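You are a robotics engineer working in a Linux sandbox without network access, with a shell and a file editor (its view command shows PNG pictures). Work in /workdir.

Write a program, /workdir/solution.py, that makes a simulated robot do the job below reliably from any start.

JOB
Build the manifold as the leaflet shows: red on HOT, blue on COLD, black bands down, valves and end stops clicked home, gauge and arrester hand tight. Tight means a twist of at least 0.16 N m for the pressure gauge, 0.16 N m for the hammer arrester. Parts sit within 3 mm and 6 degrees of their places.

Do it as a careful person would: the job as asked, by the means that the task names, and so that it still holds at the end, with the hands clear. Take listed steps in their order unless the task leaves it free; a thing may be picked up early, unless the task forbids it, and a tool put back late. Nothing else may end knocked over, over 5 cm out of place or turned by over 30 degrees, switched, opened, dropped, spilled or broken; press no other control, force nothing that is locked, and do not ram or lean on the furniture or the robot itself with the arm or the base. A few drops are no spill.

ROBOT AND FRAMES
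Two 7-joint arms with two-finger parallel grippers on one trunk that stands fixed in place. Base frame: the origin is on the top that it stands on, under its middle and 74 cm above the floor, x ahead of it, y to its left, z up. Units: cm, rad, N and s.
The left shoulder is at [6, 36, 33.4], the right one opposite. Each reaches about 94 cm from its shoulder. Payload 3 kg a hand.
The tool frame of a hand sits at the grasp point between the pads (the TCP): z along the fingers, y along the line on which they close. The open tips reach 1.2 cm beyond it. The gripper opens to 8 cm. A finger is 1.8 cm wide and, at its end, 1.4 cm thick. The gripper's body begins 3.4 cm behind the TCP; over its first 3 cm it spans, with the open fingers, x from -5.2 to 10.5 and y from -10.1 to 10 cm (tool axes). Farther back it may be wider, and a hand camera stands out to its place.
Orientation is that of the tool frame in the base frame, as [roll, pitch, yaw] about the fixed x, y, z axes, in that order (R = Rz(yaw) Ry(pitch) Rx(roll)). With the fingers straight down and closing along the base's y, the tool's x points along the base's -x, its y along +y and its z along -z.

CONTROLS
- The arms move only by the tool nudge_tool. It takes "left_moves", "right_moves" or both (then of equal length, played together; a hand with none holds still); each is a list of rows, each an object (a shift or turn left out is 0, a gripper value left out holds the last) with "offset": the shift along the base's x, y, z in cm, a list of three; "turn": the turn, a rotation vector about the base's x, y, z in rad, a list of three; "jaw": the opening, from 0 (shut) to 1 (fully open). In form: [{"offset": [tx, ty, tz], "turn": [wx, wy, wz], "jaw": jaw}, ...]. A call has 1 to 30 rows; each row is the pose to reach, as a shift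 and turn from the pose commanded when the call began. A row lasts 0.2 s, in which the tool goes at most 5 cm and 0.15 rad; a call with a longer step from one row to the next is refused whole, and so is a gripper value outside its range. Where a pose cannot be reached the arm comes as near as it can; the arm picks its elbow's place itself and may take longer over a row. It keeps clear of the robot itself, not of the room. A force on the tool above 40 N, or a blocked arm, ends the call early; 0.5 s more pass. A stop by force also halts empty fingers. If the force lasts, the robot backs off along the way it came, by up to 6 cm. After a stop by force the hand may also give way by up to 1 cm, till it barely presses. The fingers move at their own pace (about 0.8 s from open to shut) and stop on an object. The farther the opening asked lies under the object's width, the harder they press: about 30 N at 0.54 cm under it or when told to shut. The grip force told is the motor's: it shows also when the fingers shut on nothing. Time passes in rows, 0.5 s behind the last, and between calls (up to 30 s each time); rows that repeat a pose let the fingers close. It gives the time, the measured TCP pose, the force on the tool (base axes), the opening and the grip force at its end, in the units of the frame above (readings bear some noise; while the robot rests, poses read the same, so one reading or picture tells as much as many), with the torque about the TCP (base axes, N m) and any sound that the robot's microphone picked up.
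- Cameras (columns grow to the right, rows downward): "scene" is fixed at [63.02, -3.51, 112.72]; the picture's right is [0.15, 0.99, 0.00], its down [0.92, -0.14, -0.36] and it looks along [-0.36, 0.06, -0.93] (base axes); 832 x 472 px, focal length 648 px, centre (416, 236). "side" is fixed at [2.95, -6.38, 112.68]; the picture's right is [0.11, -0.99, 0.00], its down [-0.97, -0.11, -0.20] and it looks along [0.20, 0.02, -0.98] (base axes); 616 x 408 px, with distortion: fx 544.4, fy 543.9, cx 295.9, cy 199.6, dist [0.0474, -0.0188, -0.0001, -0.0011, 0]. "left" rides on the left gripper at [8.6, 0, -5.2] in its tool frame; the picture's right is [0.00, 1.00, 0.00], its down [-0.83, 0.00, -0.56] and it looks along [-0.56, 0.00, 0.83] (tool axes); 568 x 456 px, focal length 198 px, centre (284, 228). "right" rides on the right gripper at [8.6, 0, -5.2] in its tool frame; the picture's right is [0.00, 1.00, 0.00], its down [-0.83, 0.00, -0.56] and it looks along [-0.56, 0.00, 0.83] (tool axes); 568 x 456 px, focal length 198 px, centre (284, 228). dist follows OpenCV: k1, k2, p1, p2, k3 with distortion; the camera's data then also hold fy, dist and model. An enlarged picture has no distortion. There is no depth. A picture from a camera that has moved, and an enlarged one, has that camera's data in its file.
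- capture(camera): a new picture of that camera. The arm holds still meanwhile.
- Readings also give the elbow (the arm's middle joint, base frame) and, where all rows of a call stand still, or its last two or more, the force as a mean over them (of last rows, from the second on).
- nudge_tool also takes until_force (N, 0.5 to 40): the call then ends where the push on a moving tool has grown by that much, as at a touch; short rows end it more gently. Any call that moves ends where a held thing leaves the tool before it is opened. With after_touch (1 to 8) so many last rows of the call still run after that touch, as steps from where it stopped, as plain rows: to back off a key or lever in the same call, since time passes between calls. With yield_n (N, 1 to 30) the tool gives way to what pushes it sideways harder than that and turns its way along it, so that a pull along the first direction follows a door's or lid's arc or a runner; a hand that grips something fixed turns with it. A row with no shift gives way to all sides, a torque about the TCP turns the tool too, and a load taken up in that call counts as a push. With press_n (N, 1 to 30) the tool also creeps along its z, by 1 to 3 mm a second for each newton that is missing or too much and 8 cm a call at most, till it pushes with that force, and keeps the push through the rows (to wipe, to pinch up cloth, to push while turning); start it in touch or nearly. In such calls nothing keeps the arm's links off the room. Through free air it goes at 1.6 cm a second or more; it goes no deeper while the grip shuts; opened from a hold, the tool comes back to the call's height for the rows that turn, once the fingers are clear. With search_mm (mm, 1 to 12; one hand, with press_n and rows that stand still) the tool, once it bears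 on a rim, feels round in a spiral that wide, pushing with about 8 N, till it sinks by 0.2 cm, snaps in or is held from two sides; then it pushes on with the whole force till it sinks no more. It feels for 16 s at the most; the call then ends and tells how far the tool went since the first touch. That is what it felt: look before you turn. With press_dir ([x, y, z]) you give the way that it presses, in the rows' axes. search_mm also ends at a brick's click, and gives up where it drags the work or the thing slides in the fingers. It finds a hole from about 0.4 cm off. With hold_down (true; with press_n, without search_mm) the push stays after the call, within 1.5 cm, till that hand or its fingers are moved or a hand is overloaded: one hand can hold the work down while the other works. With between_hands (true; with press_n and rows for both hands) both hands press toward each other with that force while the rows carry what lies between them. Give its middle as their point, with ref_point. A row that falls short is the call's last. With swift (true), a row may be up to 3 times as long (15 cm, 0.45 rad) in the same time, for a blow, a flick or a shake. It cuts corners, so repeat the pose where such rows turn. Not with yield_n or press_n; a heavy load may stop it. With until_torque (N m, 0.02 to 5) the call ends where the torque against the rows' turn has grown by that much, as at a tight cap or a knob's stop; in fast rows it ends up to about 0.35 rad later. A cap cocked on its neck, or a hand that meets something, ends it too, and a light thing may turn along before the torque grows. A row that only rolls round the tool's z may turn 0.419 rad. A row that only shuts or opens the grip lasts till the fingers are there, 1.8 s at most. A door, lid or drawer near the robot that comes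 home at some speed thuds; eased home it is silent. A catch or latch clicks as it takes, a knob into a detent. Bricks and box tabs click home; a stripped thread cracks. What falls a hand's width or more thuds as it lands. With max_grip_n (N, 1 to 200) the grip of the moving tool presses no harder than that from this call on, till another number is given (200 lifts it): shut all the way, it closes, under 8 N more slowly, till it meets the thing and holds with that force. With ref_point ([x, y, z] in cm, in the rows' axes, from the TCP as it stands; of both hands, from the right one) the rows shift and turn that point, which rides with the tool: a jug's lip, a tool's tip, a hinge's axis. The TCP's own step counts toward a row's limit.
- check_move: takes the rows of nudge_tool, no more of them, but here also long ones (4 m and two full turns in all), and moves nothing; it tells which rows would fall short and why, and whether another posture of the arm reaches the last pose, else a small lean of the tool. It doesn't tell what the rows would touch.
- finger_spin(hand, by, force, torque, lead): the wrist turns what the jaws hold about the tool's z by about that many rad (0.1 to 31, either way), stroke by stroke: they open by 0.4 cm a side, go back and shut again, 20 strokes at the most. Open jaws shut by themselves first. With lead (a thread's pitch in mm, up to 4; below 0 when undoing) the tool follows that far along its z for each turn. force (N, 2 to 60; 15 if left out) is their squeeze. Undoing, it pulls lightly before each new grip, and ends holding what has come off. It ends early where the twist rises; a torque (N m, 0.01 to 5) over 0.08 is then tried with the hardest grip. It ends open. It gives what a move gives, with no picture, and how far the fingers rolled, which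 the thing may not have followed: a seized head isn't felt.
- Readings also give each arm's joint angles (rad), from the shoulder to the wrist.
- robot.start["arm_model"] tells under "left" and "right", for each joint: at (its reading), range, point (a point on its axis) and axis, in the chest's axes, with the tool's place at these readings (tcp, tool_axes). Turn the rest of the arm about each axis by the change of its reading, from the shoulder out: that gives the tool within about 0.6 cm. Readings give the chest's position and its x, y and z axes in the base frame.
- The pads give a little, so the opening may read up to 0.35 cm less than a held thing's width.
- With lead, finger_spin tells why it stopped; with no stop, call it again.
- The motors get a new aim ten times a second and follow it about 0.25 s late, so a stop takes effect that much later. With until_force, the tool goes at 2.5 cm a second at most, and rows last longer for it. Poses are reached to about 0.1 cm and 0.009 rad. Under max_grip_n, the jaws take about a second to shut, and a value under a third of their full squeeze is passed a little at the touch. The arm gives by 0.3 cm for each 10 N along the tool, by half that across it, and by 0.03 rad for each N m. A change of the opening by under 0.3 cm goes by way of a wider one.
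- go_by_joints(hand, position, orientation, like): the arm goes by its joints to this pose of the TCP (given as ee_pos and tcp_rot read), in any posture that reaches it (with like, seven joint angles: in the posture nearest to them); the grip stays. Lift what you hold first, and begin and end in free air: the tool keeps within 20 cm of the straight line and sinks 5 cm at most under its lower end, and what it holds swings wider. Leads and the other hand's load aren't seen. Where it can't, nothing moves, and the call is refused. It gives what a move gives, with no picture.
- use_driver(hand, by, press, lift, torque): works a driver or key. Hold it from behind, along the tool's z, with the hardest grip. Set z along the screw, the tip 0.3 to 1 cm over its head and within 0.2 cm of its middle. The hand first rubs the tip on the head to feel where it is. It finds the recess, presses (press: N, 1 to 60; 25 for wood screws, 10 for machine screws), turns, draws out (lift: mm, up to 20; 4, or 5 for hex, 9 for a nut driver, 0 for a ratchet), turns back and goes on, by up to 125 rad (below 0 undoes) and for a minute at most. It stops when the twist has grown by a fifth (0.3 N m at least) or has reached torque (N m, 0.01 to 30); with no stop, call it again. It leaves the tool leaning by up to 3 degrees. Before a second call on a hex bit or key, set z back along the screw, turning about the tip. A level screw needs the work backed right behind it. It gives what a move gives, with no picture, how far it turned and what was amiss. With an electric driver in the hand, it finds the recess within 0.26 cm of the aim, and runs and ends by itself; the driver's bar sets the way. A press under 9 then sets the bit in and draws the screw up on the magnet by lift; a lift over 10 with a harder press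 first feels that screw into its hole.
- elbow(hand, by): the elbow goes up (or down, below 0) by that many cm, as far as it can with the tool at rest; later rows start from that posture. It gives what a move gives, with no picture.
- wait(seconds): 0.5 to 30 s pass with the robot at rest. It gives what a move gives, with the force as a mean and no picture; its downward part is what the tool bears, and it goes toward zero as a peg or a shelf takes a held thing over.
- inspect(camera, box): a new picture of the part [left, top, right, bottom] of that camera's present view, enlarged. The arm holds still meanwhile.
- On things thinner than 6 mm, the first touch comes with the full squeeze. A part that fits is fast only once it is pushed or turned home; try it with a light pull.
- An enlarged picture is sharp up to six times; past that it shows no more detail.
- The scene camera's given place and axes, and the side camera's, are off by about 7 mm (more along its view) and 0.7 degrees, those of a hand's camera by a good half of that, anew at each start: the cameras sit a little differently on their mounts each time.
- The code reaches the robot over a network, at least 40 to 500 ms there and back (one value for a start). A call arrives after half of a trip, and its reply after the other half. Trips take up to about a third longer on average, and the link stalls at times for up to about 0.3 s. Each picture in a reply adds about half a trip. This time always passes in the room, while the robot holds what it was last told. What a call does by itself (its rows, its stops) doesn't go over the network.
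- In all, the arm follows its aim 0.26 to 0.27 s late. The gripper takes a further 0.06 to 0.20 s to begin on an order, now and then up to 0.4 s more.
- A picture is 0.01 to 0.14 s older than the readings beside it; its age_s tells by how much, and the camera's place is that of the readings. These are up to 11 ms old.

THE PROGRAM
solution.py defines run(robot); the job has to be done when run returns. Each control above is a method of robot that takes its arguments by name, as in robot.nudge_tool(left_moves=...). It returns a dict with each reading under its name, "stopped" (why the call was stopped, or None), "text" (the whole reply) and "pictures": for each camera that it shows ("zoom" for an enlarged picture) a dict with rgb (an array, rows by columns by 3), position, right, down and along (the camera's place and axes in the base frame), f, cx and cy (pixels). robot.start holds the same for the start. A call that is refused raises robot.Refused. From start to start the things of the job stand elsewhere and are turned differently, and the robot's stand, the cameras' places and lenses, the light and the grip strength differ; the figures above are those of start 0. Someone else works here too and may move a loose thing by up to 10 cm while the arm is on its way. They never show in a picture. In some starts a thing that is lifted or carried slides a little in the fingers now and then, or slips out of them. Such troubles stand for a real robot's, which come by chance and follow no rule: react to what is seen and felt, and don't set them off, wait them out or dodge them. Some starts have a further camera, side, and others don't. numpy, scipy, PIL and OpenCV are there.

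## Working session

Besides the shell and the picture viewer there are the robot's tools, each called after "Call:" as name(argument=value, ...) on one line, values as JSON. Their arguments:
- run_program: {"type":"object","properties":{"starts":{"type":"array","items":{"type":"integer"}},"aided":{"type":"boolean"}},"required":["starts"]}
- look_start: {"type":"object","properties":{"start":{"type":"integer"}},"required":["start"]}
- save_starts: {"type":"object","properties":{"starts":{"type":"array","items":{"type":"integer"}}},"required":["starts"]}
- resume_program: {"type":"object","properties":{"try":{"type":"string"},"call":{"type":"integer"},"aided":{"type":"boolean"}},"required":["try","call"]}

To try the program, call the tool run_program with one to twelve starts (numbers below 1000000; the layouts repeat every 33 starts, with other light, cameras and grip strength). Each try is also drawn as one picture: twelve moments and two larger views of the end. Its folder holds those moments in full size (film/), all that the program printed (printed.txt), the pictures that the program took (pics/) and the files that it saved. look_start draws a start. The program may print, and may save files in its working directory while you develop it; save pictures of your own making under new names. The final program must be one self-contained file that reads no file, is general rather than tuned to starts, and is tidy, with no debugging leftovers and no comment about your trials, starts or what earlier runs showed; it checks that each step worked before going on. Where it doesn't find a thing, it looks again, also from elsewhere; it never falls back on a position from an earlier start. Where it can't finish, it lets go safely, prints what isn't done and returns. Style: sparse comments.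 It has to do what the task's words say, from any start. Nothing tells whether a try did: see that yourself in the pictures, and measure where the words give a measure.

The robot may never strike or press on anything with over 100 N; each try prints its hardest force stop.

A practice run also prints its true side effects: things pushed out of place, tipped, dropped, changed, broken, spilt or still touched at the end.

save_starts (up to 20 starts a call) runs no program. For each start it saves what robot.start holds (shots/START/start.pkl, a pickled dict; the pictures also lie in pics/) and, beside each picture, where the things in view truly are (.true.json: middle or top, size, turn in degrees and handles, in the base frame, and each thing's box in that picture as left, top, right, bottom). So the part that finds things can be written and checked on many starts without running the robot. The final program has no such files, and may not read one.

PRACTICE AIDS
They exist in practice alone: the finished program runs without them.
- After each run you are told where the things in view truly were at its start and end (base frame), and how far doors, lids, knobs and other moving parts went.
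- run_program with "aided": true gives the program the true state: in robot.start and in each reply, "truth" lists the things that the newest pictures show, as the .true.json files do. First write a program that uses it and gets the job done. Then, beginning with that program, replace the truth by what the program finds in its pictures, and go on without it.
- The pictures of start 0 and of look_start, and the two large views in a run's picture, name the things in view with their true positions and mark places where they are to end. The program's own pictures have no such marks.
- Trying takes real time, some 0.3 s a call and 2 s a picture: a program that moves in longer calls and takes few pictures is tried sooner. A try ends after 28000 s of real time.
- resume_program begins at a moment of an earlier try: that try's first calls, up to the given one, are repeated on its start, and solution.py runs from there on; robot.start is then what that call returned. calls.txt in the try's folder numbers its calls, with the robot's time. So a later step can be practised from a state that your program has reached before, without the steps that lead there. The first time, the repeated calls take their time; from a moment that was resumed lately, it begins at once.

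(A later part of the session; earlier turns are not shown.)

```bash
cd /workdir; cat src/g_job.py
```

```text
# ---------------------------------------------------------------- the job

# The height of each part's foot when it is home, and how deep it has then gone in.
HOME = {GAUGE: (7.1, 1.1), ARRESTER: (7.1, 1.1), VALVE: (7.68, 2.2), RISER: (11.85, 1.83), STOP: (17.85, 1.8)}
PUSH = {VALVE: 32, RISER: 8, STOP: 22}
TWIST, HOVER = 0.24, SLIDE + 0.8
ZONES = [(-22, -18), (-8, -30), (10, -26), (17, -3), (13, 32), (-6, 33)]


@dataclass(eq=False)
class Seat:
    """A place in the manifold, and the part that sits there."""
    name: str
    goal: Part
    below: "Seat" = None
    part: Part = None
    fast: bool = False
    surveys: int = 0

    def takes(self, part):
        return part.shape is self.goal.shape and part.colour == self.goal.colour

    def aim(self):
        """The goal, moved over the mouth of the part below as that really stands."""
        if not (self.below and self.below.part):
            return self.goal
        return self.goal.shifted((self.below.part.top - self.goal.p) * [1, 1, 0])

    def gap(self, part):
        """How far the part's foot is over its home."""
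        return part.p[2] - self.goal.p[2]

    def error(self):
        """How far the part is off its place sideways or turned; 1 is the most that is allowed."""
        if self.goal.shape in THREADED:
            return 0.0
        offset = self.part.top - self.goal.top if self.below else self.part.middle - self.goal.middle
        return max(np.hypot(*offset[:2]) / 0.3, np.linalg.norm(rotvec(self.part.R @ self.goal.R.T)) / np.radians(6))


def leaflet_steps(board):
    """The seats in the leaflet's order. The valves' handles point away from the HOT side."""
    def seat(shape, x, y, colour=None, below=None):
        goal = Part(shape, board.at([x, y, HOME[shape][0]]), turn(UP * (board.yaw + np.pi)), colour)
        number = "" if shape in THREADED else f" {round(2 - y / 7)}"
        return Seat(f"{shape.name}{number} on {'HOT' if x == HOT else 'COLD'}", goal, below)

    outlets = [(x, y, colour) for x, colour in ((HOT, RED), (COLD, BLUE)) for y in STUBS[2::-1, 1]]
    valves = [seat(VALVE, *outlet) for outlet in outlets]
    risers = [seat(RISER, *outlet, valve) for outlet, valve in zip(outlets, valves)]
    stops = [seat(STOP, x, y, None, riser) for (x, y, _), riser in zip(outlets, risers)]
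    return [[seat(GAUGE, COLD, PORT_Y), seat(ARRESTER, HOT, PORT_Y)], valves[:3], valves[3:], risers[:3], risers[3:], stops]


class Job:
    def __init__(self, robot):
        self.robot, self.arms = robot, [Arm(robot, "left"), Arm(robot, "right")]
        self.arm, self.board, self.ground = self.arms[0], None, None
        self.fixed, self.barred = [box([-20, -76, 0], [100, 76, 25])], None
        self.steps, self.loose, self.eyes, self.tried = [], [], [], []
        self.doubt, self.taken = None, None

    @property
    def seats(self):
        return [seat for step in self.steps for seat in step]

    def things(self, without=()):
        return [part for part in self.loose + [seat.part for seat in self.seats if seat.part] if part not in without]

    def bench(self, without=(), extra=()):
        return Bench(TRUNK + self.fixed + all_hulls(self.things(without) + list(extra)))

    def seat_bench(self, seat):
        return self.bench([other.part for other in self.seats if np.linalg.norm((other.goal.p - seat.goal.p)[:2]) < 1])

    def occluders(self, part):
        near = [other for other in self.things([part]) + self.board.fittings() if np.linalg.norm((other.middle - part.middle)[:2]) < 20]
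        return all_hulls([other for other in near if other.shape not in (STUB, RISER) or other.top[2] > part.middle[2] + 1], 0.1)

    # -------- getting about

    def park(self, arm):
        away = np.linalg.norm(arm.p - arm.rest) > 3
        if away:
            self.go(arm.rest, tool(0.0), arm=arm)
        if arm.contortion > (0.4 if away else 1.0):
            arm.unwind()

    def use(self, arm):
        self.arm = arm
        self.park(self.arms[arm is self.arms[0]])
        if arm.contortion > 1.0:
            self.park(arm)

    def way(self, arm, p, R, back=0):
        """Legs to a point that far behind the pose, from where the arm can go on to it and get up and away again; else None."""
        clear = p - STANDOFF * R[:, 2]
        for berth, legs in arm.routes(p + back, R, self.bench()):
            onward = [(p, R), (clear, R), (arm.outside(np.r_[clear[:2], max(clear[2], 27)], R, berth, clear), R)]
            if arm.can_follow(legs + onward * bool(np.any(back))):
                return legs
        return None

    def go(self, p, R, opening=None, arm=None):
        arm = arm or self.arm
        legs = self.way(arm, p, R) or next((legs for _, legs in arm.routes(p, R, self.bench())), None)
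        if legs is None:
            raise Setback(f"the {arm.name} arm finds no free way")
        arm.follow(legs, opening)

    def let_go(self, opening=None):
        arm = self.arm
        arm.held = None
        arm.jaws(opening or arm.width + SPARE)
        arm.move(arm.p - STANDOFF * arm.R[:, 2], pace=2.0)

    # -------- looking

    def look_at(self, target, half, count):
        """Views from several sides, by the hand in use unless the place is on the other one's side or it finds no way."""
        arms, views = sorted(self.arms, key=lambda arm: -arm.side * target[1] - 24 * (arm is self.arm)), []
        for arm in arms * 2:
            self.use(arm)
            for p, R in viewpoints(arm, target, self.bench(), self.eyes, count + 2):
                if legs := self.way(arm, p, R):
                    arm.follow(legs, 8.0)
                    views.append(arm.look(target, half))
                if len(views) == count:
                    self.eyes = self.eyes[-16:]
                    return views
        raise Setback("the place cannot be seen")

    def find_jig(self):
        """Finds the board, calibrates both cameras on it, and returns the views taken."""
        for arm in self.arms:
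            self.park(arm)
        for arm, x in product(self.arms, (36, 48)):
            self.use(arm)
            self.go(np.array([x, 0.0, 32]), tool(-0.3 * arm.side), 8.0)
            views = [arm.look()]
            arm.camera.wood = np.median(chroma(views[0].rgb[60:260, 140:420]).reshape(-1, 2), 0)
            board = find_board(views[0])
            if board:
                self.fixed = [box([-20, -76, 0], [100, 76, 12]), board.at(box([22, -60, 0], [60, 60, 25]))]
                views += self.stub_views(arm, board) + self.stub_views(self.arms[arm is self.arms[0]], board)
                if calibrate(views[1:], board):
                    views[0].settle()
                    self.board, self.steps = board, leaflet_steps(board)
                    return views
        raise Stuck("the board was not found")

    def stub_views(self, arm, board):
        self.use(arm)
        views = []
        for roll, aside, z, lean in ((0.8, 6, 22, 0), (2.1, -6, 21, 0), (-0.3, 0, 16, 0), (-0.8, 0, 20, 0.5), (-2.1, 6, 22, 0)):
            yaw = bearing(board.p - arm.shoulder) + arm.side * (roll - np.pi / 4)
            self.go(board.p + (1.5 + 8 * lean) * heading(yaw) + aside * heading(yaw + np.pi / 2) + UP * z, tool(yaw, lean), 8.0)
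            views.append(arm.look())
        return views

    def survey(self, views=()):
        """Looks over the whole table for the leaflet and the loose parts."""
        board, views = self.board, list(views)
        for zone in sorted((board.at([*zone, 3]) for zone in ZONES), key=lambda zone: -self.arm.side * zone[1]):
            views += self.look_at(zone, 19, 2)
        if not self.ground:
            furniture = find_leaflet(views, board) + [board.at(hull) for hull in TRAY]
            woodwork = [board.at(hull) for hull in (MAT, *WOODWORK)]
            self.fixed = furniture + woodwork + all_hulls(board.fittings())
            self.ground, self.barred = Bench(woodwork), Bench(furniture + TRUNK)
        self.search(views, board.p, 60)

    def search(self, views, centre, radius):
        """Finds anew the loose parts within that far of the centre."""
        self.loose = [part for part in self.loose if np.linalg.norm((part.middle - centre)[:2]) > radius]
        search = Search(views, self.board.hulls() + all_hulls(self.things(), 0.2), self.ground)
        table = self.board.at(TABLE + np.sign(TABLE) * [8, 3, 0])
        seeds = search.seeds(np.maximum(centre - radius - 3, table.min(0)), np.minimum(centre + radius + 3, table.max(0)))
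        seeds = [seed for seed in seeds if np.linalg.norm((seed - centre)[:2]) < radius + 3 and self.barred.height(self.barred.bare, seed) < 3.5
                 and all(np.linalg.norm((seed - arm.shoulder)[:2]) > 8.5 for arm in self.arms)]
        for part in search.parts(seeds, {seat.goal.shape for seat in self.seats if not seat.part}):
            if part.gaps(self.ground)[0] < 1.0 and all(np.linalg.norm(part.middle - other.middle) > 1.5 for other in self.things()):
                self.loose.append(grounded(part))

    def missing(self):
        empty = [seat for seat in self.seats if not seat.part]
        return [seat for seat in empty if sum(seat.takes(part) for part in self.loose) < sum(seat.takes(other.goal) for other in empty)]

    def look_again(self, seat):
        """Backs away from the place where something went wrong and finds out how things stand there."""
        place, self.doubt = self.doubt, None
        self.let_go(min(self.arm.width + 2.5, 8))
        if np.linalg.norm((place - seat.goal.p)[:2]) < 4:
            self.inspect([seat])
        if not seat.part:
            place = np.r_[place[:2], 2]
            self.search(self.look_at(place, 15, 3), place, 14)
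            if self.missing():
                self.survey()

    def confirm(self, part, views):
        """The part's pose from close by."""
        others = self.occluders(part)
        give = (0.5, 0.5, 0.03, 0.015, 0.015, 0.015) if part.standing else (0.5, 0.5, 0.2, 0.1, 0.1, 0.2)
        fit = refine(part, views, others, self.ground, give, reach=0.5)
        if fit.match < 0.45 or np.linalg.norm(fit.middle - part.middle) > 0.6:
            raise Setback(f"the {part.shape.name} is not where it was", part.middle)
        if part in self.loose:
            flipped = part.shape in (RISER, STOP) and np.diff(likeness([fit, fit.reversed()], views, others)[1]) > 0.35
            seen = fit.reversed() if flipped else dress(fit, views, 0.35)
            if seen.colour != fit.colour or np.linalg.norm(rotvec(seen.R @ fit.R.T)) > 0.25:
                self.loose[self.loose.index(part)] = seen
                raise Setback(f"the {part.shape.name} is not as it seemed")
        return true_handle(fit, views, others, self.ground)

    def check_hold(self):
        """Measures how the part sits in the fingers, since it may have slid down or been knocked askew."""
        arm, part = self.arm, self.arm.load
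        view, others = arm.look(part.middle - UP * 0.8, part.shape.length / 2 + 1.9), self.occluders(part)
        axes = frame(arm.R @ (arm.R[2] * [1, 0, 1]), np.cross(arm.R[:, 1], UP))
        fits, scores = [], []
        for tilts in ([0], [-0.15, 0.15, -0.3, 0.3, -0.45, 0.45]):
            for tilt, slide in product(tilts, np.arange(5) * 0.6):
                guess = part.shifted(-arm.p - slide * axes[:, 2]).carried(arm.p, turn(tilt * arm.R[:, 1]))
                fit = refine(guess, [view], others, self.ground, (0.08, 0.03, 0.3, 0.005, 0.05, 0.005), axes)
                aside, _, down = (fit.middle - guess.middle) @ axes - [0, 0, slide]
                fits.append(fit)
                scores.append(fit.match - 2 * abs(aside) - 0.1 * abs(down) - 0.3 * abs(tilt))
            if max(fit.match for fit in fits) > (0.85 if part.shape is RISER else 0.55):
                break
        agreement, contrast = likeness(fits, [view], others)
        fit = fits[np.argmax(scores + agreement + 0.3 * contrast)]
        if fit.match > 0.4:
            arm.held = true_handle(fit, [view], others, self.ground).within(arm.p, arm.R)
        return fit.match > 0.4

    def track(self, views, pairs=()):
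        """Follows the board, which slides easily, by its bare stubs and by pairs of expected and seen points."""
        arm, pairs = self.arm, list(pairs)
        stubs = [seat.goal.at(STUB_TOP - seat.goal.p[2]) for seat in self.seats if seat.goal.shape is VALVE and not seat.part]
        hulls = all_hulls(self.things() + ([arm.load] if arm.held else []), 0.5)
        for view in views:
            hidden = view.cover([hull for hull in hulls if hull[:, 2].max() > STUB_TOP]).view(np.uint8)
            found = [(stub, stub_centre(view, stub, 1.2)) for stub in stubs if not sample(hidden, view.project(stub))]
            pairs += [(stub, view.onto(uv, STUB_TOP)) for stub, uv in found if uv is not None]
        if not pairs:
            return
        expected, seen = np.array(pairs).transpose(1, 0, 2) - self.board.p

        def misfit(x):
            return np.r_[np.ravel((expected @ turn(UP * x[2]).T - seen)[:, :2] + x[:2]), 0.2 * x[:2], 4 * x[2]]

        fit = least_squares(misfit, np.r_[np.median(seen - expected, 0)[:2], 0], loss="soft_l1", f_scale=0.04)
        if views and (np.hypot(*fit.fun[:-3].reshape(-1, 2).T) < 0.15).sum() < 2 and np.abs(seen - expected).max() > 0.3:
            return
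        R = turn(UP * fit.x[2])
        p = self.board.p + np.r_[fit.x[:2], 0] - R @ self.board.p
        for seat in self.seats:
            seat.goal, seat.part = seat.goal.carried(p, R), seat.part and seat.part.carried(p, R)

    def inspect(self, seats):
        """Measures what sits in these seats."""
        middle = np.mean([seat.goal.middle for seat in seats], 0)
        views = self.look_at(middle, 4 + max(np.linalg.norm(seat.goal.p - middle) for seat in seats), 3)
        self.track(views)
        fits = {}
        for seat in seats:
            aim, others = seat.aim(), self.occluders(seat.part or seat.aim())
            fit = replace(aim, match=0.0)
            for shift in (*np.outer([0, 0.7, 1.4], UP), *0.7 * heading(YAWS[::12]), *1.4 * heading(YAWS[::8])):
                if fit.match < 0.7:
                    other = refine(aim.shifted(shift), views, others, self.ground, (0.2, 0.2, 0.5, 0.05, 0.05, 0.01))
                    fit = max(fit, other, key=lambda fit: fit.match - (0.3 if seat.fast else 0.08) * np.linalg.norm(fit.p - aim.p))
            fits[seat] = true_handle(dress(fit, views), views, others, self.ground) if fit.match > 0.4 else None
        valves = [(seat.goal.at(1.5), fit.at(1.5)) for seat, fit in fits.items() if fit and seat.fast and fit.shape is VALVE]
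        if len(valves) > 2:
            self.track([], valves)
        for seat, fit in fits.items():
            home = fit is not None and seat.gap(fit) < 0.35
            if seat.fast and not home and len(seats) > 1:
                self.inspect([seat])
            else:
                seat.part, seat.fast = fit, seat.fast and home

    # -------- handling

    def seatings(self, seat):
< truncated lines 288-311 >
....arm)
            if abs(self.arm.width - grasp.opening) > 0.4:
                self.arm.jaws(grasp.opening)
            if self.way(self.arm, grasp.p, grasp.R, -STANDOFF * grasp.R[:, 2]):
                return grasp
            self.tried.append(replace(grasp, scope=0.5))
        return None

    def take_hold(self, grasp):
        """Looks, goes in along the fingers, looks once more and grips."""
        arm, part, grip = grasp.arm, grasp.part, GRIPS[grasp.part.shape]
        hold, half = part.within(grasp.p, grasp.R), part.shape.length / 2 + 1.5
        self.tried.append(grasp)
        self.go(grasp.p - STANDOFF * grasp.R[:, 2], grasp.R, grasp.opening)
        views = [arm.look(part.middle, half)]
        p, R = self.confirm(part, views).tool_for(hold)
        arm.move(p - 0.8 * STANDOFF * R[:, 2], R, rest=1)
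        if arm.move(p - 0.7 * R[:, 2], R, pace=0.5, rest=2, until_force=4) and arm.move(p, R, pace=0.2, rest=2, until_force=4):
            arm.home_in(p, R, 0.1)
        if np.linalg.norm(arm.p - p) > 0.7:
            raise Setback(f"the hand did not get to the {part.shape.name}", part.middle)
        views.append(arm.look(part.middle, half))
        hold = self.confirm(part, views).within(arm.p, arm.R)
        arm.jaws(grip.width)
        arm.jaws(0)
        if not -0.5 < arm.width - grip.width < 0.7:
            raise Setback(f"the fingers missed the {part.shape.name}", part.middle)
        arm.held = replace(hold, p=hold.p * [1, 0, 1], R=swing(hold.R[:, 2], unit(hold.R[:, 2] * [1, 0, 1])) @ hold.R)
        self.tried.remove(grasp)

    def pick(self, grasp):
        self.take_hold(grasp)
        self.loose.remove(grasp.part)
        self.taken = grasp.part
        self.arm.move(self.arm.outside(self.arm.p + UP * 3, self.arm.R, 15), pace=1.0, rest=1)

    def set_down(self, seat):
        """Puts the held part where it can be taken better, or else back where it was."""
        arm, seatings = self.arm, self.seatings(seat)
        later = self.bench(extra=[other.goal for other in self.seats[:self.seats.index(seat)]])
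        places = []
        for p, R, part in islice(resting_places(arm, self.bench(), self.board), 200):
            cost = min((grasp.cost for hand in self.arms for grasp in islice(grasps(hand, part, later, seatings[hand]), 1)), default=40)
            places.append((cost + 0.02 * len(places), p, R, part))
            if len(places) >= 6 and min(place[0] for place in places) < 4 + 0.07 * len(places):
                break
        places = [place[1:] for place in sorted(places, key=lambda place: place[0])[:10]]
        p, R, part = next((place for place in places if self.way(arm, *place[:2], UP * HOVER)), (*self.taken.tool_for(arm.held), self.taken))
        aim = arm.held.carried(p, R)
        self.go(p + UP * HOVER, R)
        self.check_hold()
        arm.lower(*aim.tool_for(arm.held), 0.6, 2.5)
        arm.unload()
        self.loose.append(part)
        self.let_go()

    def insert(self, seat, plans=3):
        """Carries the held part to its seat and gets it caught there; tells whether that worked, or None if it is not held for that."""
        arm, shape, aim = self.arm, seat.goal.shape, seat.aim()
        grip, depth = GRIPS[shape], HOME[shape][1]
        spins = turn(np.outer([0.0] if shape is VALVE else YAWS, UP))
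        R = spins @ aim.R @ arm.held.R.T
        cost = with_leeway(sweep_costs(arm, self.seat_bench(seat), aim.p - R @ arm.held.p, R, [grip.width + SPARE]), shape)

        def pose(spin, rise=0.0):
            return replace(seat.aim(), R=spin @ seat.goal.R).shifted(UP * rise).tool_for(arm.held)

        def fit_to_insert():
            return abs(upright_lean(arm.held.R[:, 2])) < 1.12 and pad_contact(grip, arm.held.p, arm.held.R[:, 2]) > FIRM

        choices = [spins[k] for k in np.argsort(cost)[:24:3] if np.isfinite(cost[k]) and fit_to_insert()]
        spin = next((spin for spin in choices if self.way(arm, *pose(spin), UP * (depth + HOVER))), None)
        if spin is None:
            return None
        self.go(*pose(spin, depth + HOVER))
        for rim in (depth - 0.25, depth - 0.7):
            if not seat.below:
                self.track([arm.look()])
            if not (self.check_hold() and fit_to_insert()):
                break
            if np.linalg.norm(rotvec(pose(spin)[1] @ arm.R.T)) > 0.15 and plans > 1:
                return self.insert(seat, plans - 1)
            arm.heard = ""
            if not arm.lower(*pose(spin, rim), depth + 0.4 - rim, 0.45):
                arm.press(3)
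                if seat.gap(arm.load) > rim:
                    arm.press(9, rest=10, search_mm=3.5)
            if seat.gap(arm.load) < depth - 0.25 and self.catch(seat):
                return True
            arm.move(arm.p + UP * (depth + 0.4 - seat.gap(arm.load)), pace=0.3)
            arm.move(*pose(spin, depth + HOVER), pace=1.0, rest=2)
        return False

    def catch(self, seat):
        return self.start_thread() if seat.goal.shape in THREADED else self.press_home(seat)

    def press_home(self, seat):
        """Pushes in short steps, giving way to the side so that nothing jams or ends up crooked."""
        arm, shape = self.arm, seat.goal.shape
        for _ in range(30):
            push = arm.force - arm.zero
            if seat.fast or "snap" in arm.heard or push[2] > PUSH[shape] or seat.gap(arm.load) < -1.0:
                break
            arm.move(arm.p + np.clip(0.015 * push, -0.1, 0.1) * [1, 1, 0] - UP * 0.2, rest=2)
        bottomed = push[2] > PUSH[shape] and -0.9 < seat.gap(arm.load) < 0.5
        arm.unload()
        return seat.fast or "snap" in arm.heard or bottomed and (shape is not VALVE or arm.is_caught(0.68))

    def start_thread(self):
        """Turns the part under a light push till its thread takes."""
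        arm, roll = self.arm, turn(-0.35 * UP)
        for _ in range(3):
            arm.press(3)
            arm.press(3, arm.load.p + roll @ (arm.p - arm.load.p), roll @ arm.R, rest=2)
            if arm.is_caught():
                return True
        return False

    def screw_home(self, seat):
        """Spins a started part tight; one that is held askew is only let go, to be taken anew."""
        arm, hold = self.arm, self.arm.held
        seat.part, opening = arm.load, arm.width + SPARE
        arm.unload()
        if np.abs(hold.R[0, 2]) < 0.04 and abs(hold.at(GRIPS[hold.shape].height)[0]) < 0.15:
            arm.held, centre, middle = None, arm.p, arm.R
            for _ in range(9):
                arm.read(self.robot.finger_spin(hand=arm.name, by=2 * np.pi, lead=1.4, torque=0.08))
                if "no room" in arm.stopped:
                    arm.move(R=middle)
                elif "nothing" in arm.stopped:
                    break
                elif arm.stopped and self.tighten():
                    self.track([], [(seat.goal.p, arm.p)] * bool(np.linalg.norm((arm.p - seat.goal.p)[:2]) > 0.4))
                    seat.part, seat.fast = seat.goal, True
                    break
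                arm.move(arm.p + np.clip(centre - arm.p, -0.2, 0.2) * [1, 1, 0])
        self.let_go(opening)

    def tighten(self):
        """Twists on in small steps; tells whether the part then holds against a steady twist."""
        arm, twists = self.arm, [0.0, 0.0]
        arm.move(R=turn(UP * max(-1.8 - arm.posture(arm.p, arm.R)[1], 0)) @ arm.R)
        arm.jaws(0)
        while len(twists) < 30 and min(twists[-2:]) < TWIST:
            arm.move(R=turn(-UP * np.interp(twists[-1], [0.17, TWIST], [0.025, 0.006])) @ arm.R, rest=2)
            twists.append(abs(arm.moment[2]))
        arm.jaws(arm.width + SPARE)
        return min(twists[-2:]) >= TWIST

    def set_straight(self, part, aim):
        """Brings the gripped part in line with the aim. A valve creeps round in the pads meanwhile, so its handle is watched."""
        arm = self.arm
        for _ in range(7 + int(10 * abs(rotvec(part.R @ aim.R.T)[2]))):
            if not arm.move(*turned_towards(aim, arm.load, 0.1).tool_for(arm.held), pace=0.1, rest=2, until_force=25) or part.shape is not VALVE:
                break
            seen = true_handle(arm.load, [arm.look(part.middle, 5)], self.occluders(part), self.ground)
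            arm.held = seen.within(arm.p, arm.R)
            if abs(rotvec(seen.R @ aim.R.T)[2]) < 0.025:
                break

    def grip_in_seat(self, seat):
        """Takes hold of a part that is in its seat but not yet right, sets it straight and gets it caught, or else lifts it out."""
        arm, part, aim = self.arm, seat.part, seat.goal if seat.fast else seat.aim()
        grip, bench = GRIPS[part.shape], self.seat_bench(seat)
        if part.shape is not VALVE:
            part.R = frame(part.R[:, 2], aim.R[:, 0])
        aim = turned_towards(aim, part, 1.1)
        R = tool(*every(YAWS, 0.0 if part.shape in THREADED else LEANS[5:12]))
        now = R if part.shape in THREADED else part.R @ aim.R.T @ R
        p = np.tile(part.at(grip.height + 0.2 * (part.shape is VALVE)), (len(R), 1))
        cost = sum(sweep_costs(arm, bench, p, axes, [grip.width + SPARE]) for axes in (R, now)) + 3 * np.abs(R[:, 2, 0])
        for k in np.argsort(cost)[:60:3]:
            if np.isfinite(cost[k]) and self.way(arm, p[k], now[k], -STANDOFF * now[k, :, 2]):
                break
        else:
            self.use(self.arms[arm is self.arms[0]])
            raise Setback(f"the {arm.name} hand cannot get at the {seat.name}")
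        self.take_hold(Grasp(cost[k], arm, part, p[k], now[k], grip.width + SPARE))
        arm.zero, arm.heard = np.zeros(3), ""
        self.set_straight(part, aim.shifted(UP * seat.gap(part)))
        if part.shape in THREADED and arm.is_caught() or self.catch(seat):
            return True
        seat.part, seat.fast = None, False
        arm.move(arm.p + UP * (HOME[part.shape][1] + 1), pace=0.3)
        return False

    # -------- the leaflet

    def persist(self, action, seat):
        """Repeats the action as long as it asks for another go or meets with a setback, which is cleared up first."""
        for arm in self.arms:
            arm.bumps.clear()
        for _ in range(14):
            try:
                if self.arm.held:
                    self.set_down(seat)
                if self.doubt is not None:
                    self.look_again(seat)
                if not action(seat):
                    return
            except Setback as setback:
                print(f"{seat.name}: {setback}")
                self.doubt = setback.place
        raise Stuck(f"too much went wrong with the {seat.name}")

    def fit(self, seat):
        if seat.below and not seat.below.fast:
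            self.persist(self.fit, seat.below)
            self.inspect([seat.below])
        elif seat.part:
            self.make_fast(seat, self.grip_in_seat(seat))
        elif grasp := self.choose([part for part in self.loose if seat.takes(part)], seat):
            self.pick(grasp)
            self.make_fast(seat, self.insert(seat))
        elif seat.surveys < 3:
            seat.surveys += 1
            self.tried.clear()
            self.inspect([seat])
            self.survey()
        else:
            raise Stuck(f"no {seat.goal.shape.name} is in sight and in reach")
        return not seat.fast

    def make_fast(self, seat, caught):
        """Finishes with a part that is caught in its seat; any other is put down for a new try."""
        if not caught:
            self.set_down(seat)
            if caught is not None:
                self.inspect([seat.below] if seat.below else [other for other in self.seats if other.part or other is seat])
        elif seat.goal.shape in THREADED:
            self.screw_home(seat)
            if not seat.fast:
                self.inspect([seat])
        else:
            seat.part, seat.fast = seat.aim(), True
            self.let_go()

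    def bring_out(self, seat):
        """Moves into the open, while there is still room, an end stop that the finished columns would shut in."""
        columns = [other.goal for step in self.steps[:-1] for other in step]
        seatings, stops = self.seatings(seat), [part for part in self.loose if seat.takes(part)]
        for part in stops:
            later = self.bench([other for other in self.loose if other is part or other not in stops], columns)
            cost = min((grasp.cost for grasp in islice(self.options([part], seatings, {part: later}), 1)), default=99)
            grasp = self.choose([part], seat) if cost > 12 else None
            if grasp and grasp.cost < cost - 3:
                self.pick(grasp)
                return True
        return False

    def build(self):
        self.survey(self.find_jig())
        if self.missing():
            self.survey()
        with suppress(Stuck):
            self.persist(self.bring_out, self.steps[-1][0])
        for step in self.steps:
            todo = step
            for limit in (0.8, 0.9, 1.0, np.inf, np.inf):
                for seat in todo:
                    self.persist(self.fit, seat)
                self.persist(lambda _: self.inspect(step), step[0])
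                todo = [seat for seat in step if not seat.fast or seat.error() > limit]
                if not todo:
                    break
            else:
                raise Stuck(f"the {todo[0].name} does not stay in its place")

    def finish(self):
        """Puts down whatever is still held and takes the hands away."""
        for _ in range(3):
            try:
                if self.arm.held:
                    self.set_down(self.steps[-1][0])
                elif self.doubt is not None:
                    self.let_go()
                for arm in self.arms:
                    self.park(arm)
                return
            except Setback as setback:
                print(setback)
                self.doubt = None
                if self.arm.held:
                    self.arm.move(self.arm.p * [1, 1, 0], pace=0.5, until_force=3)
                self.let_go()


def turned_towards(aim, part, most):
    """The aim, turned about the upright till the part is at most that far from it."""
    off = rotvec(part.R @ aim.R.T)[2]
    return replace(aim, R=turn(UP * (off - np.clip(off, -most, most))) @ aim.R)


def grounded(part):
    """The part, put on the table, the mat or the woodwork if it stands that close to one."""
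    lowest = min(part.p[2], part.top[2])
    gap = min((level - lowest for level in (0, MAT_TOP, 2.8)), key=abs)
    return part.shifted(UP * gap) if part.standing and abs(gap) < 0.45 else part


def run(robot):
    job = Job(robot)
    for stage in (job.build, job.finish):
        try:
            stage()
        except (Setback, Stuck, robot.Refused) as trouble:
            print(f"Stopped: {trouble}")
    undone = [seat.name for seat in job.seats if not seat.fast or seat.error() > 1] if job.steps else ["the whole manifold"]
    print(f"Not done: {', '.join(undone)}" if undone else "The manifold is built.")
```

```bash
cd /workdir; sed -n 285,315p src/g_job.py; grep -n "def dress" -A42 src/c_parts.py; grep -n "def true_handle" -A28 src/c_parts.py; cat dev/t_hdl2.py
```

```text
    # -------- handling

    def seatings(self, seat):
        bench = self.seat_bench(seat)
        return {arm: seat_costs(arm, seat.goal, bench) for arm in self.arms}

    def options(self, parts, seatings, benches):
        """Grasps of these parts by either arm, the cheapest first; awkward ones only once the plain ones are used up."""
        def ranked(part, arm, plain):
            for grasp in grasps(arm, part, benches[part], seatings[arm], plain):
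                failed = [other for other in self.tried if other.arm is arm and np.linalg.norm(other.part.middle - part.middle) < 1.0]
                if not any(np.linalg.norm(other.p - grasp.p) < 0.8 * other.scope and np.linalg.norm(other.R - grasp.R) < 0.3 * other.scope
                           for other in failed):
                    yield replace(grasp, cost=grasp.cost + sum(other.scope for other in failed) + 0.3 * (arm is not self.arm))

        def both(plain):
            return [ranked(part, arm, plain) for part in parts for arm in self.arms]

        for grasp in merge(*both(True), key=lambda grasp: grasp.cost):
            if grasp.cost > 7:
                break
            yield grasp
        yield from merge(*both(True), *both(False), key=lambda grasp: grasp.cost)

    def choose(self, parts, seat):
        for grasp in islice(self.options(parts, self.seatings(seat), {part: self.bench([part]) for part in parts}), 80):
            self.use(grasp.arm)
            if abs(self.arm.width - grasp.opening) > 0.4:
                self.arm.jaws(grasp.opening)
            if self.way(self.arm, grasp.p, grasp.R, -STANDOFF * grasp.R[:, 2]):
                return grasp
307:def dress(part, views, lead=0.0):
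308-    """Settles a part's colour, and where a valve's handle points; it takes a lead of that much to overrule what the part has."""
309-    if part.shape is VALVE:
310-        rolls = part.R @ turn(np.outer(np.arange(0, 2 * np.pi, 0.01), UP))
311-        points, band = part.p + HANDLE_POINTS @ rolls.transpose(0, 2, 1), part.hulls(0.15)[2:3]
312-    elif part.shape is RISER:
313-        rolls, points, band = [part.R], part.at(np.linspace(3, 7.5, 20)[None, :, None]), []
314-    else:
315-        return part
316-    seen = sum(view.trust(part.middle) * view.colours(points)[..., RED:BLUE + 1]
317-               * (1 - sample(view.cover(band).view(np.uint8), view.project(points)))[..., None] for view in views)
318-    seen = ndi.gaussian_filter1d(seen.mean(1), 8, axis=0, mode="wrap")
319-    if lead:
320-        seen[0, part.colour - RED] += lead
321-    roll, colour = np.unravel_index(seen.argmax(), seen.shape)
322-    return replace(part, R=rolls[roll], colour=RED + int(colour))
323-
324-
325-def true_handle(part, views, others, ground):
326-    """A valve turned a little, to where the edges of its handle show."""
327-    for _ in range(2 * (part.shape is VALVE)):
328-        guess = Part(HANDLE, np.array([2.2, -1.5, 3.1]), frame([0, 1, 0], UP)).carried(part.p, part.R)
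329-        handle = refine(guess, views, others, ground, (0.15, 0.3, 0.03, 0.01, 0.01, 0.15), part.R, 0.3).within(part.p, part.R)
330-        if handle.match > (0.55 if len(views) < 3 else 0.3):
331-            part = replace(part, R=part.R @ turn(UP * (0.8 * bearing(handle.middle) + 0.2 * (bearing(handle.R[:, 2]) - np.pi / 2))))
332-    return part
333-
334-
335-def edge_offsets(part, view, reach, hidden, ground):
336-    """For points on the part's outline: the direction across it, and how far off the picture shows that edge."""
337-    points, across, before, behind = part.shape.outline((view.eye - part.p) @ part.R)
338-    points, across = part.p + points @ part.R.T, across @ part.R.T
339-    sight = points[:, None] + unit(view.eye - points)[:, None] * np.arange(0, 4, 0.4)[:, None]
340-    under = ground.height(ground.bare, sight)
341-    bare = ((under < 2) | (sight[..., 2] > under + 0.2)).all(1)
342-    pixel = np.linalg.norm(view.eye - part.middle) / view.f
343-    step, span = 0.5 * pixel, int(max(4, 0.2 / pixel))
344-    offsets = step * np.arange(-int(reach / step) - span - 2, int(reach / step) + span + 3)
345-    uv = view.project(points[:, None] + across[:, None] * offsets[:, None])
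346-    clear = bare & view.shows(uv).all(1) & (sample(hidden, uv).max(1) == 0)
347-    pixels = sample(view.rgb, uv)
348-    says = np.cumsum(np.einsum("nsk,nk->ns", view.materials(pixels), WORTH[behind] - WORTH[before]), 1)
349-    change = (says[:, 2 * span:] - 2 * says[:, span:-span] + says[:, :-2 * span]) / span
325:def true_handle(part, views, others, ground):
326-    """A valve turned a little, to where the edges of its handle show."""
327-    for _ in range(2 * (part.shape is VALVE)):
328-        guess = Part(HANDLE, np.array([2.2, -1.5, 3.1]), frame([0, 1, 0], UP)).carried(part.p, part.R)
329-        handle = refine(guess, views, others, ground, (0.15, 0.3, 0.03, 0.01, 0.01, 0.15), part.R, 0.3).within(part.p, part.R)
330-        if handle.match > (0.55 if len(views) < 3 else 0.3):
331-            part = replace(part, R=part.R @ turn(UP * (0.8 * bearing(handle.middle) + 0.2 * (bearing(handle.R[:, 2]) - np.pi / 2))))
332-    return part
333-
334-
335-def edge_offsets(part, view, reach, hidden, ground):
336-    """For points on the part's outline: the direction across it, and how far off the picture shows that edge."""
337-    points, across, before, behind = part.shape.outline((view.eye - part.p) @ part.R)
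338-    points, across = part.p + points @ part.R.T, across @ part.R.T
339-    sight = points[:, None] + unit(view.eye - points)[:, None] * np.arange(0, 4, 0.4)[:, None]
340-    under = ground.height(ground.bare, sight)
341-    bare = ((under < 2) | (sight[..., 2] > under + 0.2)).all(1)
342-    pixel = np.linalg.norm(view.eye - part.middle) / view.f
343-    step, span = 0.5 * pixel, int(max(4, 0.2 / pixel))
344-    offsets = step * np.arange(-int(reach / step) - span - 2, int(reach / step) + span + 3)
345-    uv = view.project(points[:, None] + across[:, None] * offsets[:, None])
346-    clear = bare & view.shows(uv).all(1) & (sample(hidden, uv).max(1) == 0)
347-    pixels = sample(view.rgb, uv)
348-    says = np.cumsum(np.einsum("nsk,nk->ns", view.materials(pixels), WORTH[behind] - WORTH[before]), 1)
349-    change = (says[:, 2 * span:] - 2 * says[:, span:-span] + says[:, :-2 * span]) / span
350-    slope = np.linalg.norm(np.diff(ndi.gaussian_filter1d(np.sqrt(pixels + 12), 1.5, axis=1), axis=1), axis=-1)[:, span:1 - span]
351-    middles = offsets[span:-span] + step / 2
352-    peak = (slope * ramp(change, 0.2, 1.5) * (1.5 - np.abs(middles) / (reach + pixel))).argmax(1)
353-    rows, near = np.arange(len(peak)), np.abs(np.arange(len(middles)) - peak[:, None]) <= 3
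exec(open('/workdir/dev/rv.py').read())
data=pickle.load(open('/workdir/dev/hdl.pkl','rb'))
def scores(part,views,mask,others=()):
    rolls = part.R @ turn(np.outer(np.arange(0, 2 * np.pi, 0.01), UP)); points = part.p + HANDLE_POINTS @ rolls.transpose(0, 2, 1)
    num=den=0
    for v in views:
        w=v.trust(part.middle)*v.sees(points)*(1-sample(v.cover(mask).view(np.uint8),v.project(points)))
        num=num+w*v.colours(points)[...,part.colour]; den=den+w
    g=lambda x:ndi.gaussian_filter1d(x.mean(1),8,mode='wrap')
    return rolls,g(num),g(den)
def pick(part,rolls,s): return replace(part,R=rolls[s.argmax()])
def v_old(p,vs,o): r,n,d=scores(p,vs,[]); return pick(p,r,n)
def v_mask(p,vs,o): r,n,d=scores(p,vs,p.hulls(.15)[2:3]); return pick(p,r,n)
def v_norm(p,vs,o): r,n,d=scores(p,vs,p.hulls(.15)[2:3]); return pick(p,r,n/(d+.3))
def v_two(p,vs,o):
    r,n,d=scores(p,vs,p.hulls(.15)[2:3]); k=n.argmax(); r,n,d=scores(p,vs,[]); a=np.abs(wrap((np.arange(len(n))-k)*.01)); return pick(p,r,n*(a<.8))
V=[v_old,v_mask,v_norm,v_two]; errs=[]; last=None
for n,k,t,yaw,oth in data[int(sys.argv[1])::1] if 0 else data:
    if n!=last: d,view,b,ground=loadrun(n); last=n; cache_={}
    if k not in cache_: cache_={k:[view(j) for j in (k-2,k-1,k)]}
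    vs=cache_[k]; p=mkpart(t); near=[q for q in [mkpart(x) for x in oth]+b.fittings() if np.linalg.norm((q.middle-p.middle)[:2])<20]
    o=all_hulls([q for q in near if q.shape is not STUB],.1); row=[]
    for f in V:
        c=f(p,vs,o); row+=[np.degrees(wrap(bearing(x.R[:,0])-yaw)) for x in (c,true_handle(c,vs,o,ground))]
    errs.append(row)
E_=np.array(errs); pickle.dump(E_,open('/tmp/e.pkl','wb'))
for i,f in enumerate(V):
    for j in (0,1): e=E_[:,2*i+j]; print(f.__name__,j,'mean %.1f'%e.mean(),np.percentile(abs(e),[50,90,97,100]).round(1))
```

```bash
cd /workdir; cat src/f_plan.py
```

```text
# ---------------------------------------------------------------- choosing grasps


@dataclass(frozen=True)
class Grip:
    """How a shape is held: the tool's height on it, the stretch fit for the pads, its width there,
    the tilt that it rights itself from, and the height of a shoulder that the pads must stay over."""
    height: float
    stretch: tuple
    width: float
    tilt: float = 0.0
    shoulder: float = -9.0


GRIPS = {GAUGE: Grip(4.3, (3.1, 5.3), 4.95), ARRESTER: Grip(7.5, (2.6, 9.2), 2.75), VALVE: Grip(5.4, (4.2, 5.75), 2.36, 0.08, 4.15),
         RISER: Grip(5.9, (0.1, 7.7), 1.25), STOP: Grip(1.45, (0.3, 2.3), 2.25, 0.33, 0.25)}
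YAWS, LEANS = np.arange(72) * np.pi / 36, np.arange(-7, 8) * 0.15
DIRECT, STAND_UP, SHIFT = range(3)
SPARE, FIRM = 1.3, 0.5


@dataclass(eq=False)
class Grasp:
    cost: float
    arm: Arm
    part: Part
    p: np.ndarray
    R: np.ndarray
    opening: float
    scope: float = 1.0


def sweep_costs(arm, bench, p, R, widths):
    """Infinite where the hand cannot go in along its fingers to these poses, and dearer where it is a close thing."""
    cost, points = arm.strain(p, R), hand_points(*widths)
    for back in (0, 0.7, 1.5, 3, 5, STANDOFF, 12):
        free = np.isfinite(cost)
        there = (p - back * R[:, :, 2])[free], R[free]
        cost[free] += np.where(np.minimum(bench.room(points, *there), arm.wrist_room(bench, *there)) > 0.12, 0, np.inf)
    free = np.isfinite(cost)
    margin = np.min([arm.margin(points, p[free] - back * R[free, :, 2], R[free]) for back in np.arange(6) * 0.4], 0)
    cost[free] += 1.5 * ramp(-bench.room(points, p[free], R[free], wide=True), -0.6, 1.0) + margin_costs(margin)
    return cost


def margin_costs(margin):
    return np.where(margin > -0.25, 10 * ramp(-margin, -0.15, 0.1), np.inf)


def viewpoints(arm, target, bench, eyes, count):
    """Tool poses that look down on the target, each from as new a side as can be; eyes gathers the camera's places."""
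    x, y, z, yaw, lean = every(np.arange(-16, 17, 4), np.arange(-16, 17, 4), max(target[2], 12) + np.array([12, 16]), YAWS[::4], [0, 0.45])
    p, R = target * [1, 1, 0] + np.stack([x, y, z], -1), tool(yaw, lean)
    eye = p + R @ LENS_PLACE
    sight = np.einsum("ni,nij->nj", unit(target - eye), R @ LENS_AXES)
    cost = 4 * arm.strain(p, R) + 9 * ramp(-p[:, 0], -20, -10) + 8 * np.hypot(sight[:, 0], sight[:, 1] + 0.3) + 0.1 * np.linalg.norm(target - eye, axis=1)
    points, order = hand_points(8.0)[::3], np.argsort(cost)[:500]
    p, R, eye, cost = p[order], R[order], eye[order], cost[order]
    cost[(np.minimum(bench.room(points, p, R, wide=True), arm.margin(points, p, R)) < 2) | (arm.wrist_room(bench, p, R) < 2)] = np.inf
    for _ in range(count):
        crowding = sum(np.exp(-((eye - other) ** 2).sum(1) / 200) for other in eyes)
        k = np.argmin(cost + 5 * crowding + 0.15 * np.linalg.norm(rotvec(R @ arm.R.T), axis=1))
        if np.isfinite(cost[k]):
            eyes.append(eye[k])
            cost += 10 * (np.linalg.norm(eye - eye[k], axis=1) < 6)
            yield p[k], R[k]


def upright_lean(axis):
    """The tool's lean at which a part with this axis (in the tool's frame) stands upright."""
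    return np.arctan2(axis[..., 0], -axis[..., 2])


def seat_costs(arm, goal, bench):
    """What it costs to put a part in its place, by the tool's lean and its yaw from the goal's x axis."""
    lean, yaw = every(LEANS, YAWS)
    grip, R = GRIPS[goal.shape], tool(yaw + bearing(goal.R[:, 0]), lean)
    cost = sweep_costs(arm, bench, np.tile(goal.at(grip.height), (len(R), 1)), R, [grip.width + SPARE])
    cost += np.where(lean > 0, 2, 5) * np.abs(lean) + 4 * (goal.shape in THREADED) * (lean != 0)
    return with_leeway(cost.reshape(len(LEANS), -1), goal.shape)


def with_leeway(cost, shape):
    """The cost by yaw, with room to either side, and for a thread room to turn it clockwise."""
    return np.max([np.roll(cost, k, -1) for k in range(-1, 7 if shape in THREADED else 2)], 0)


def pad_contact(grip, foot, axis):
    """How long a stretch of the part lies between the pads, from its foot and axis in the tool's frame."""
    ends = (np.array([[-0.8, -0.7], [0.8, 1.1]]) - foot[..., None, ::2]) / (axis[..., None, ::2] + 1e-9)
    return np.minimum(ends.max(-2).min(-1), grip.stretch[1]) - np.maximum(ends.min(-2).max(-1), grip.stretch[0])


def hand_choices(arm, part, plain):
    """Yaws and leans of the tool, shifts of the part from the middle of the pads, and heights on it that are worth a try."""
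    axis, out = part.R[:, 2], (part.p - arm.shoulder) * [1, 1, 0]
    height = GRIPS[part.shape].height
    if abs(axis[2]) < 0.9:
        leans, height = np.arange(-12, 22) / 20, height + 0.3 * (part.shape is STOP)
        if plain:
            shifts, height = ([0.7, 1.0], [height, height + 1.4]) if part.shape is RISER else ([0, 0.35], height)
            return every(bearing(axis) + [0, np.pi], leans, [0, -0.3, -0.6], 0, shifts, height)
        heights = height - np.array([0, -1.4, 1.5, 3, 4]) if part.shape in (RISER, ARRESTER) else height
        return every(bearing(axis) + np.add.outer([0, np.pi], [0, -0.2, 0.2]), leans, np.arange(-3, 3) / 4, [0, -0.6, 0.6, -1.2, 1.2, -2.2, 2.2],
                     [0, 0.35, 0.7, 1.0], heights)
    if axis[2] < 0:
        height = 3.9 if part.shape is GAUGE else 0.8
    if plain:
        return every(YAWS, LEANS[4:], 0, 0, [0, 0.35], height)
    if np.linalg.norm(out) < 14:
        return every(bearing(out) + np.arange(-7, 8) / 8, np.arange(17, 27) / 25, np.arange(-5, 4) / 6,
                     [0, -1.2, 1.2, -2, 2, -2.5, 2.5], np.arange(9) / 6, height)
    return every(YAWS, LEANS[4:], [0, -0.5, 0.5], [0, -1.2, 1.2, -2.2, 2.2], [0, 0.35, 0.7], height)


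def grasps(arm, part, bench, seating, plain=True, worst=SHIFT):
    """The arm's grasps of a part, roughly the cheapest first."""
    grip, axis = GRIPS[part.shape], part.R[:, 2]
    if not np.isfinite(arm.strain(part.p + UP * 10, tool(YAWS[::6]))).any() and arm.side * part.p[1] < 0:
        return
    yaw, lean, x, y, z, height = hand_choices(arm, part, plain)
    R, centre = tool(yaw, lean), np.stack([x, y, z], -1)
    held_axis = axis @ R
    if axis[2] > -0.9:
        height = np.maximum(height, grip.shoulder + 1.2 * np.abs(held_axis[:, 2]) + 0.9 * np.abs(held_axis[:, 0]))
    height = height[:, None]
    p = part.p + axis * height - np.einsum("nij,nj->ni", R, centre)
    opening = np.minimum(grip.width + SPARE + 2 * np.abs(y), 8)
    contact = pad_contact(grip, centre - held_axis * height, held_axis)
    low, high, r = part.shape.stack[:, :3].T
    rear = (z[:, None] + held_axis[:, 2:] * (np.r_[low, high] - height) - np.sqrt(1.0001 - held_axis[:, 2:] ** 2) * np.r_[r, r]).min(1)

    upright = upright_lean(held_axis)
    row = np.rint((upright + 0.045 * np.sign(upright) - LEANS[0]) / 0.15).astype(int)
    handle = bearing(np.einsum("nij,nj->ni", tool(0 * yaw, upright), part.R[:, 0] @ R))
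    padded = np.pad(seating, ((1, 1), (0, 0)), constant_values=np.inf)
    row, column = (row + 1).clip(0, len(padded) - 1), np.rint(-handle / YAWS[1]).astype(int) % len(YAWS)
    seat_cost = padded[row, column] if part.shape is VALVE else padded.min(1)[row]

    standing = upright - np.clip(upright, -grip.tilt, grip.tilt)
    corners = np.array([[0.9, 1.2], [-0.9, 1.2], [10.8, -3.4], [-5.3, -4.45]])
    depth = (np.cos(standing)[:, None] * corners[:, 1] - np.sin(standing)[:, None] * corners[:, 0]).max(1)
    stands = (np.abs(standing) < 1.0) & ((p - part.p) @ axis > depth + 0.2)
    kind = np.where(np.isfinite(seat_cost) & (contact > FIRM + 0.25), DIRECT, np.where(stands, STAND_UP, SHIFT))
    cost = np.where(kind == DIRECT, seat_cost, 8 * kind + 2 * np.abs(standing)) + np.abs(lean)
    cost += 3 * np.abs(y) + np.abs(x) + 1.5 * z + 4 * ramp(-contact, -1.4, -0.3) + 15 * np.abs(held_axis[:, 1])

    order = np.flatnonzero((kind <= worst) & (contact > 0.35) & (rear > -3.2) & (opening - 2 * np.abs(y) > grip.width + 0.7) & np.isfinite(arm.strain(p, R)))
    corners = np.concatenate(hand_boxes(grip.width))
    order = order[bench.room(corners, p[order], R[order]) > 0.12]
    least = cost[order] + arm.strain(p[order], R[order]) + margin_costs(arm.margin(corners, p[order], R[order]))
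    order, least, ready = order[np.argsort(least)][:np.isfinite(least).sum()], np.r_[np.sort(least), np.full(300, np.inf)], []
    for start in range(0, len(order), 300):
        batch = order[start:start + 300]
        for wide in np.unique(opening[batch]):
            some = batch[opening[batch] == wide]
            cost[some] += sweep_costs(arm, bench, p[some], R[some], np.arange(wide, grip.width - 0.1, -SPARE))
        ready = sorted([*ready, *batch[np.isfinite(cost[batch])]], key=lambda k: -cost[k])
        while ready and cost[ready[-1]] < least[start + 300] + 1.5:
            k = ready.pop()
            yield Grasp(cost[k], arm, part, p[k], R[k], opening[k])


def resting_places(arm, bench, board):
    """Tool poses that set the held part down in the open, upright if it can be, and how the part then rests."""
    held, grip = arm.held, GRIPS[arm.held.shape]
    openness = sum(ndi.distance_transform_edt(np.isclose(bench.bare, level), bench.CELL) for level in (0, MAT_TOP))
    to_things = ndi.distance_transform_edt(bench.bare < 2, bench.CELL)
    spots = board.at(plane(TABLE[0] + [4, 8, 0], TABLE[-1] - 3, 2.0, 0.0).reshape(-1, 3))
    spots = spots[(np.linalg.norm((spots - arm.shoulder)[:, :2], axis=1) > 17) & (bench.height(openness, spots) > held.shape.radius + 0.8)]
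    spots[:, 2] = bench.height(bench.bare, spots)
    standing = upright_lean(held.R[:, 2])
    for goal in (0.0, np.copysign(np.pi / 2, standing)):
        slack = max(grip.tilt, 0.3 * bool(goal))
        leans = np.unique([standing - goal - np.clip(standing - goal, -s, s) for s in np.linspace(0, slack, 4)])
        leans = leans[np.abs(leans) < 1.1]
        if not len(leans):
            continue
        k, yaw, lean = every(np.arange(len(spots)), YAWS[::3], leans)
        R, octant = tool(yaw, lean) @ swing(held.R[:, 2], unit(held.R[:, 2] * [1, 0, 1])), yaw // (np.pi / 4)
        p = spots[k] - R @ (held.middle if goal else held.p)
        p[:, 2] = spots[k, 2] - (R[:len(leans), 2] @ np.concatenate(held.hulls()).T).min(1)[np.arange(len(k)) % len(leans)]
        covered = spots[k] + np.linspace(-0.5, 0.5, 5)[:, None, None] * heading(yaw) * held.shape.length * bool(goal)
        edge = bench.height(openness, covered).min(0)
        cost = (3 * np.abs(standing - goal - lean) + 0.02 * np.linalg.norm(p - arm.p, axis=1) - spots[k, 2]
                - 0.3 * np.minimum(bench.height(to_things, spots[k]), 10) - 0.3 * np.minimum(edge, 5))
        order = np.flatnonzero((edge > held.shape.radius + 0.8) & np.isfinite(arm.strain(p, R)))
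        order = order[bench.room(np.concatenate(hand_boxes(grip.width)), p[order], R[order]) > 0.12]
        order = order[np.argsort(cost[order] + arm.strain(p[order], R[order]))]
        order = order[np.sort(np.unique(8 * k[order] + octant[order], return_index=True)[1])]
        for batch in np.array_split(order, len(order) // 50 + 1):
            cost[batch] += sweep_costs(arm, bench, p[batch], R[batch], [grip.width, grip.width + SPARE])
            batch = batch[np.argsort(cost[batch])]
            for n in batch[np.sort(np.unique(octant[batch], return_index=True)[1])]:
                if np.isfinite(cost[n]):
                    part = held.carried(p[n], R[n])
                    axis = unit(part.R[:, 2] * [1, 1, 0]) if goal else UP
                    foot = spots[k[n]] + (UP * held.shape.radius - axis * held.shape.length / 2) * bool(goal)
                    yield p[n], R[n], replace(part, p=foot, R=swing(part.R[:, 2], axis) @ part.R)
```

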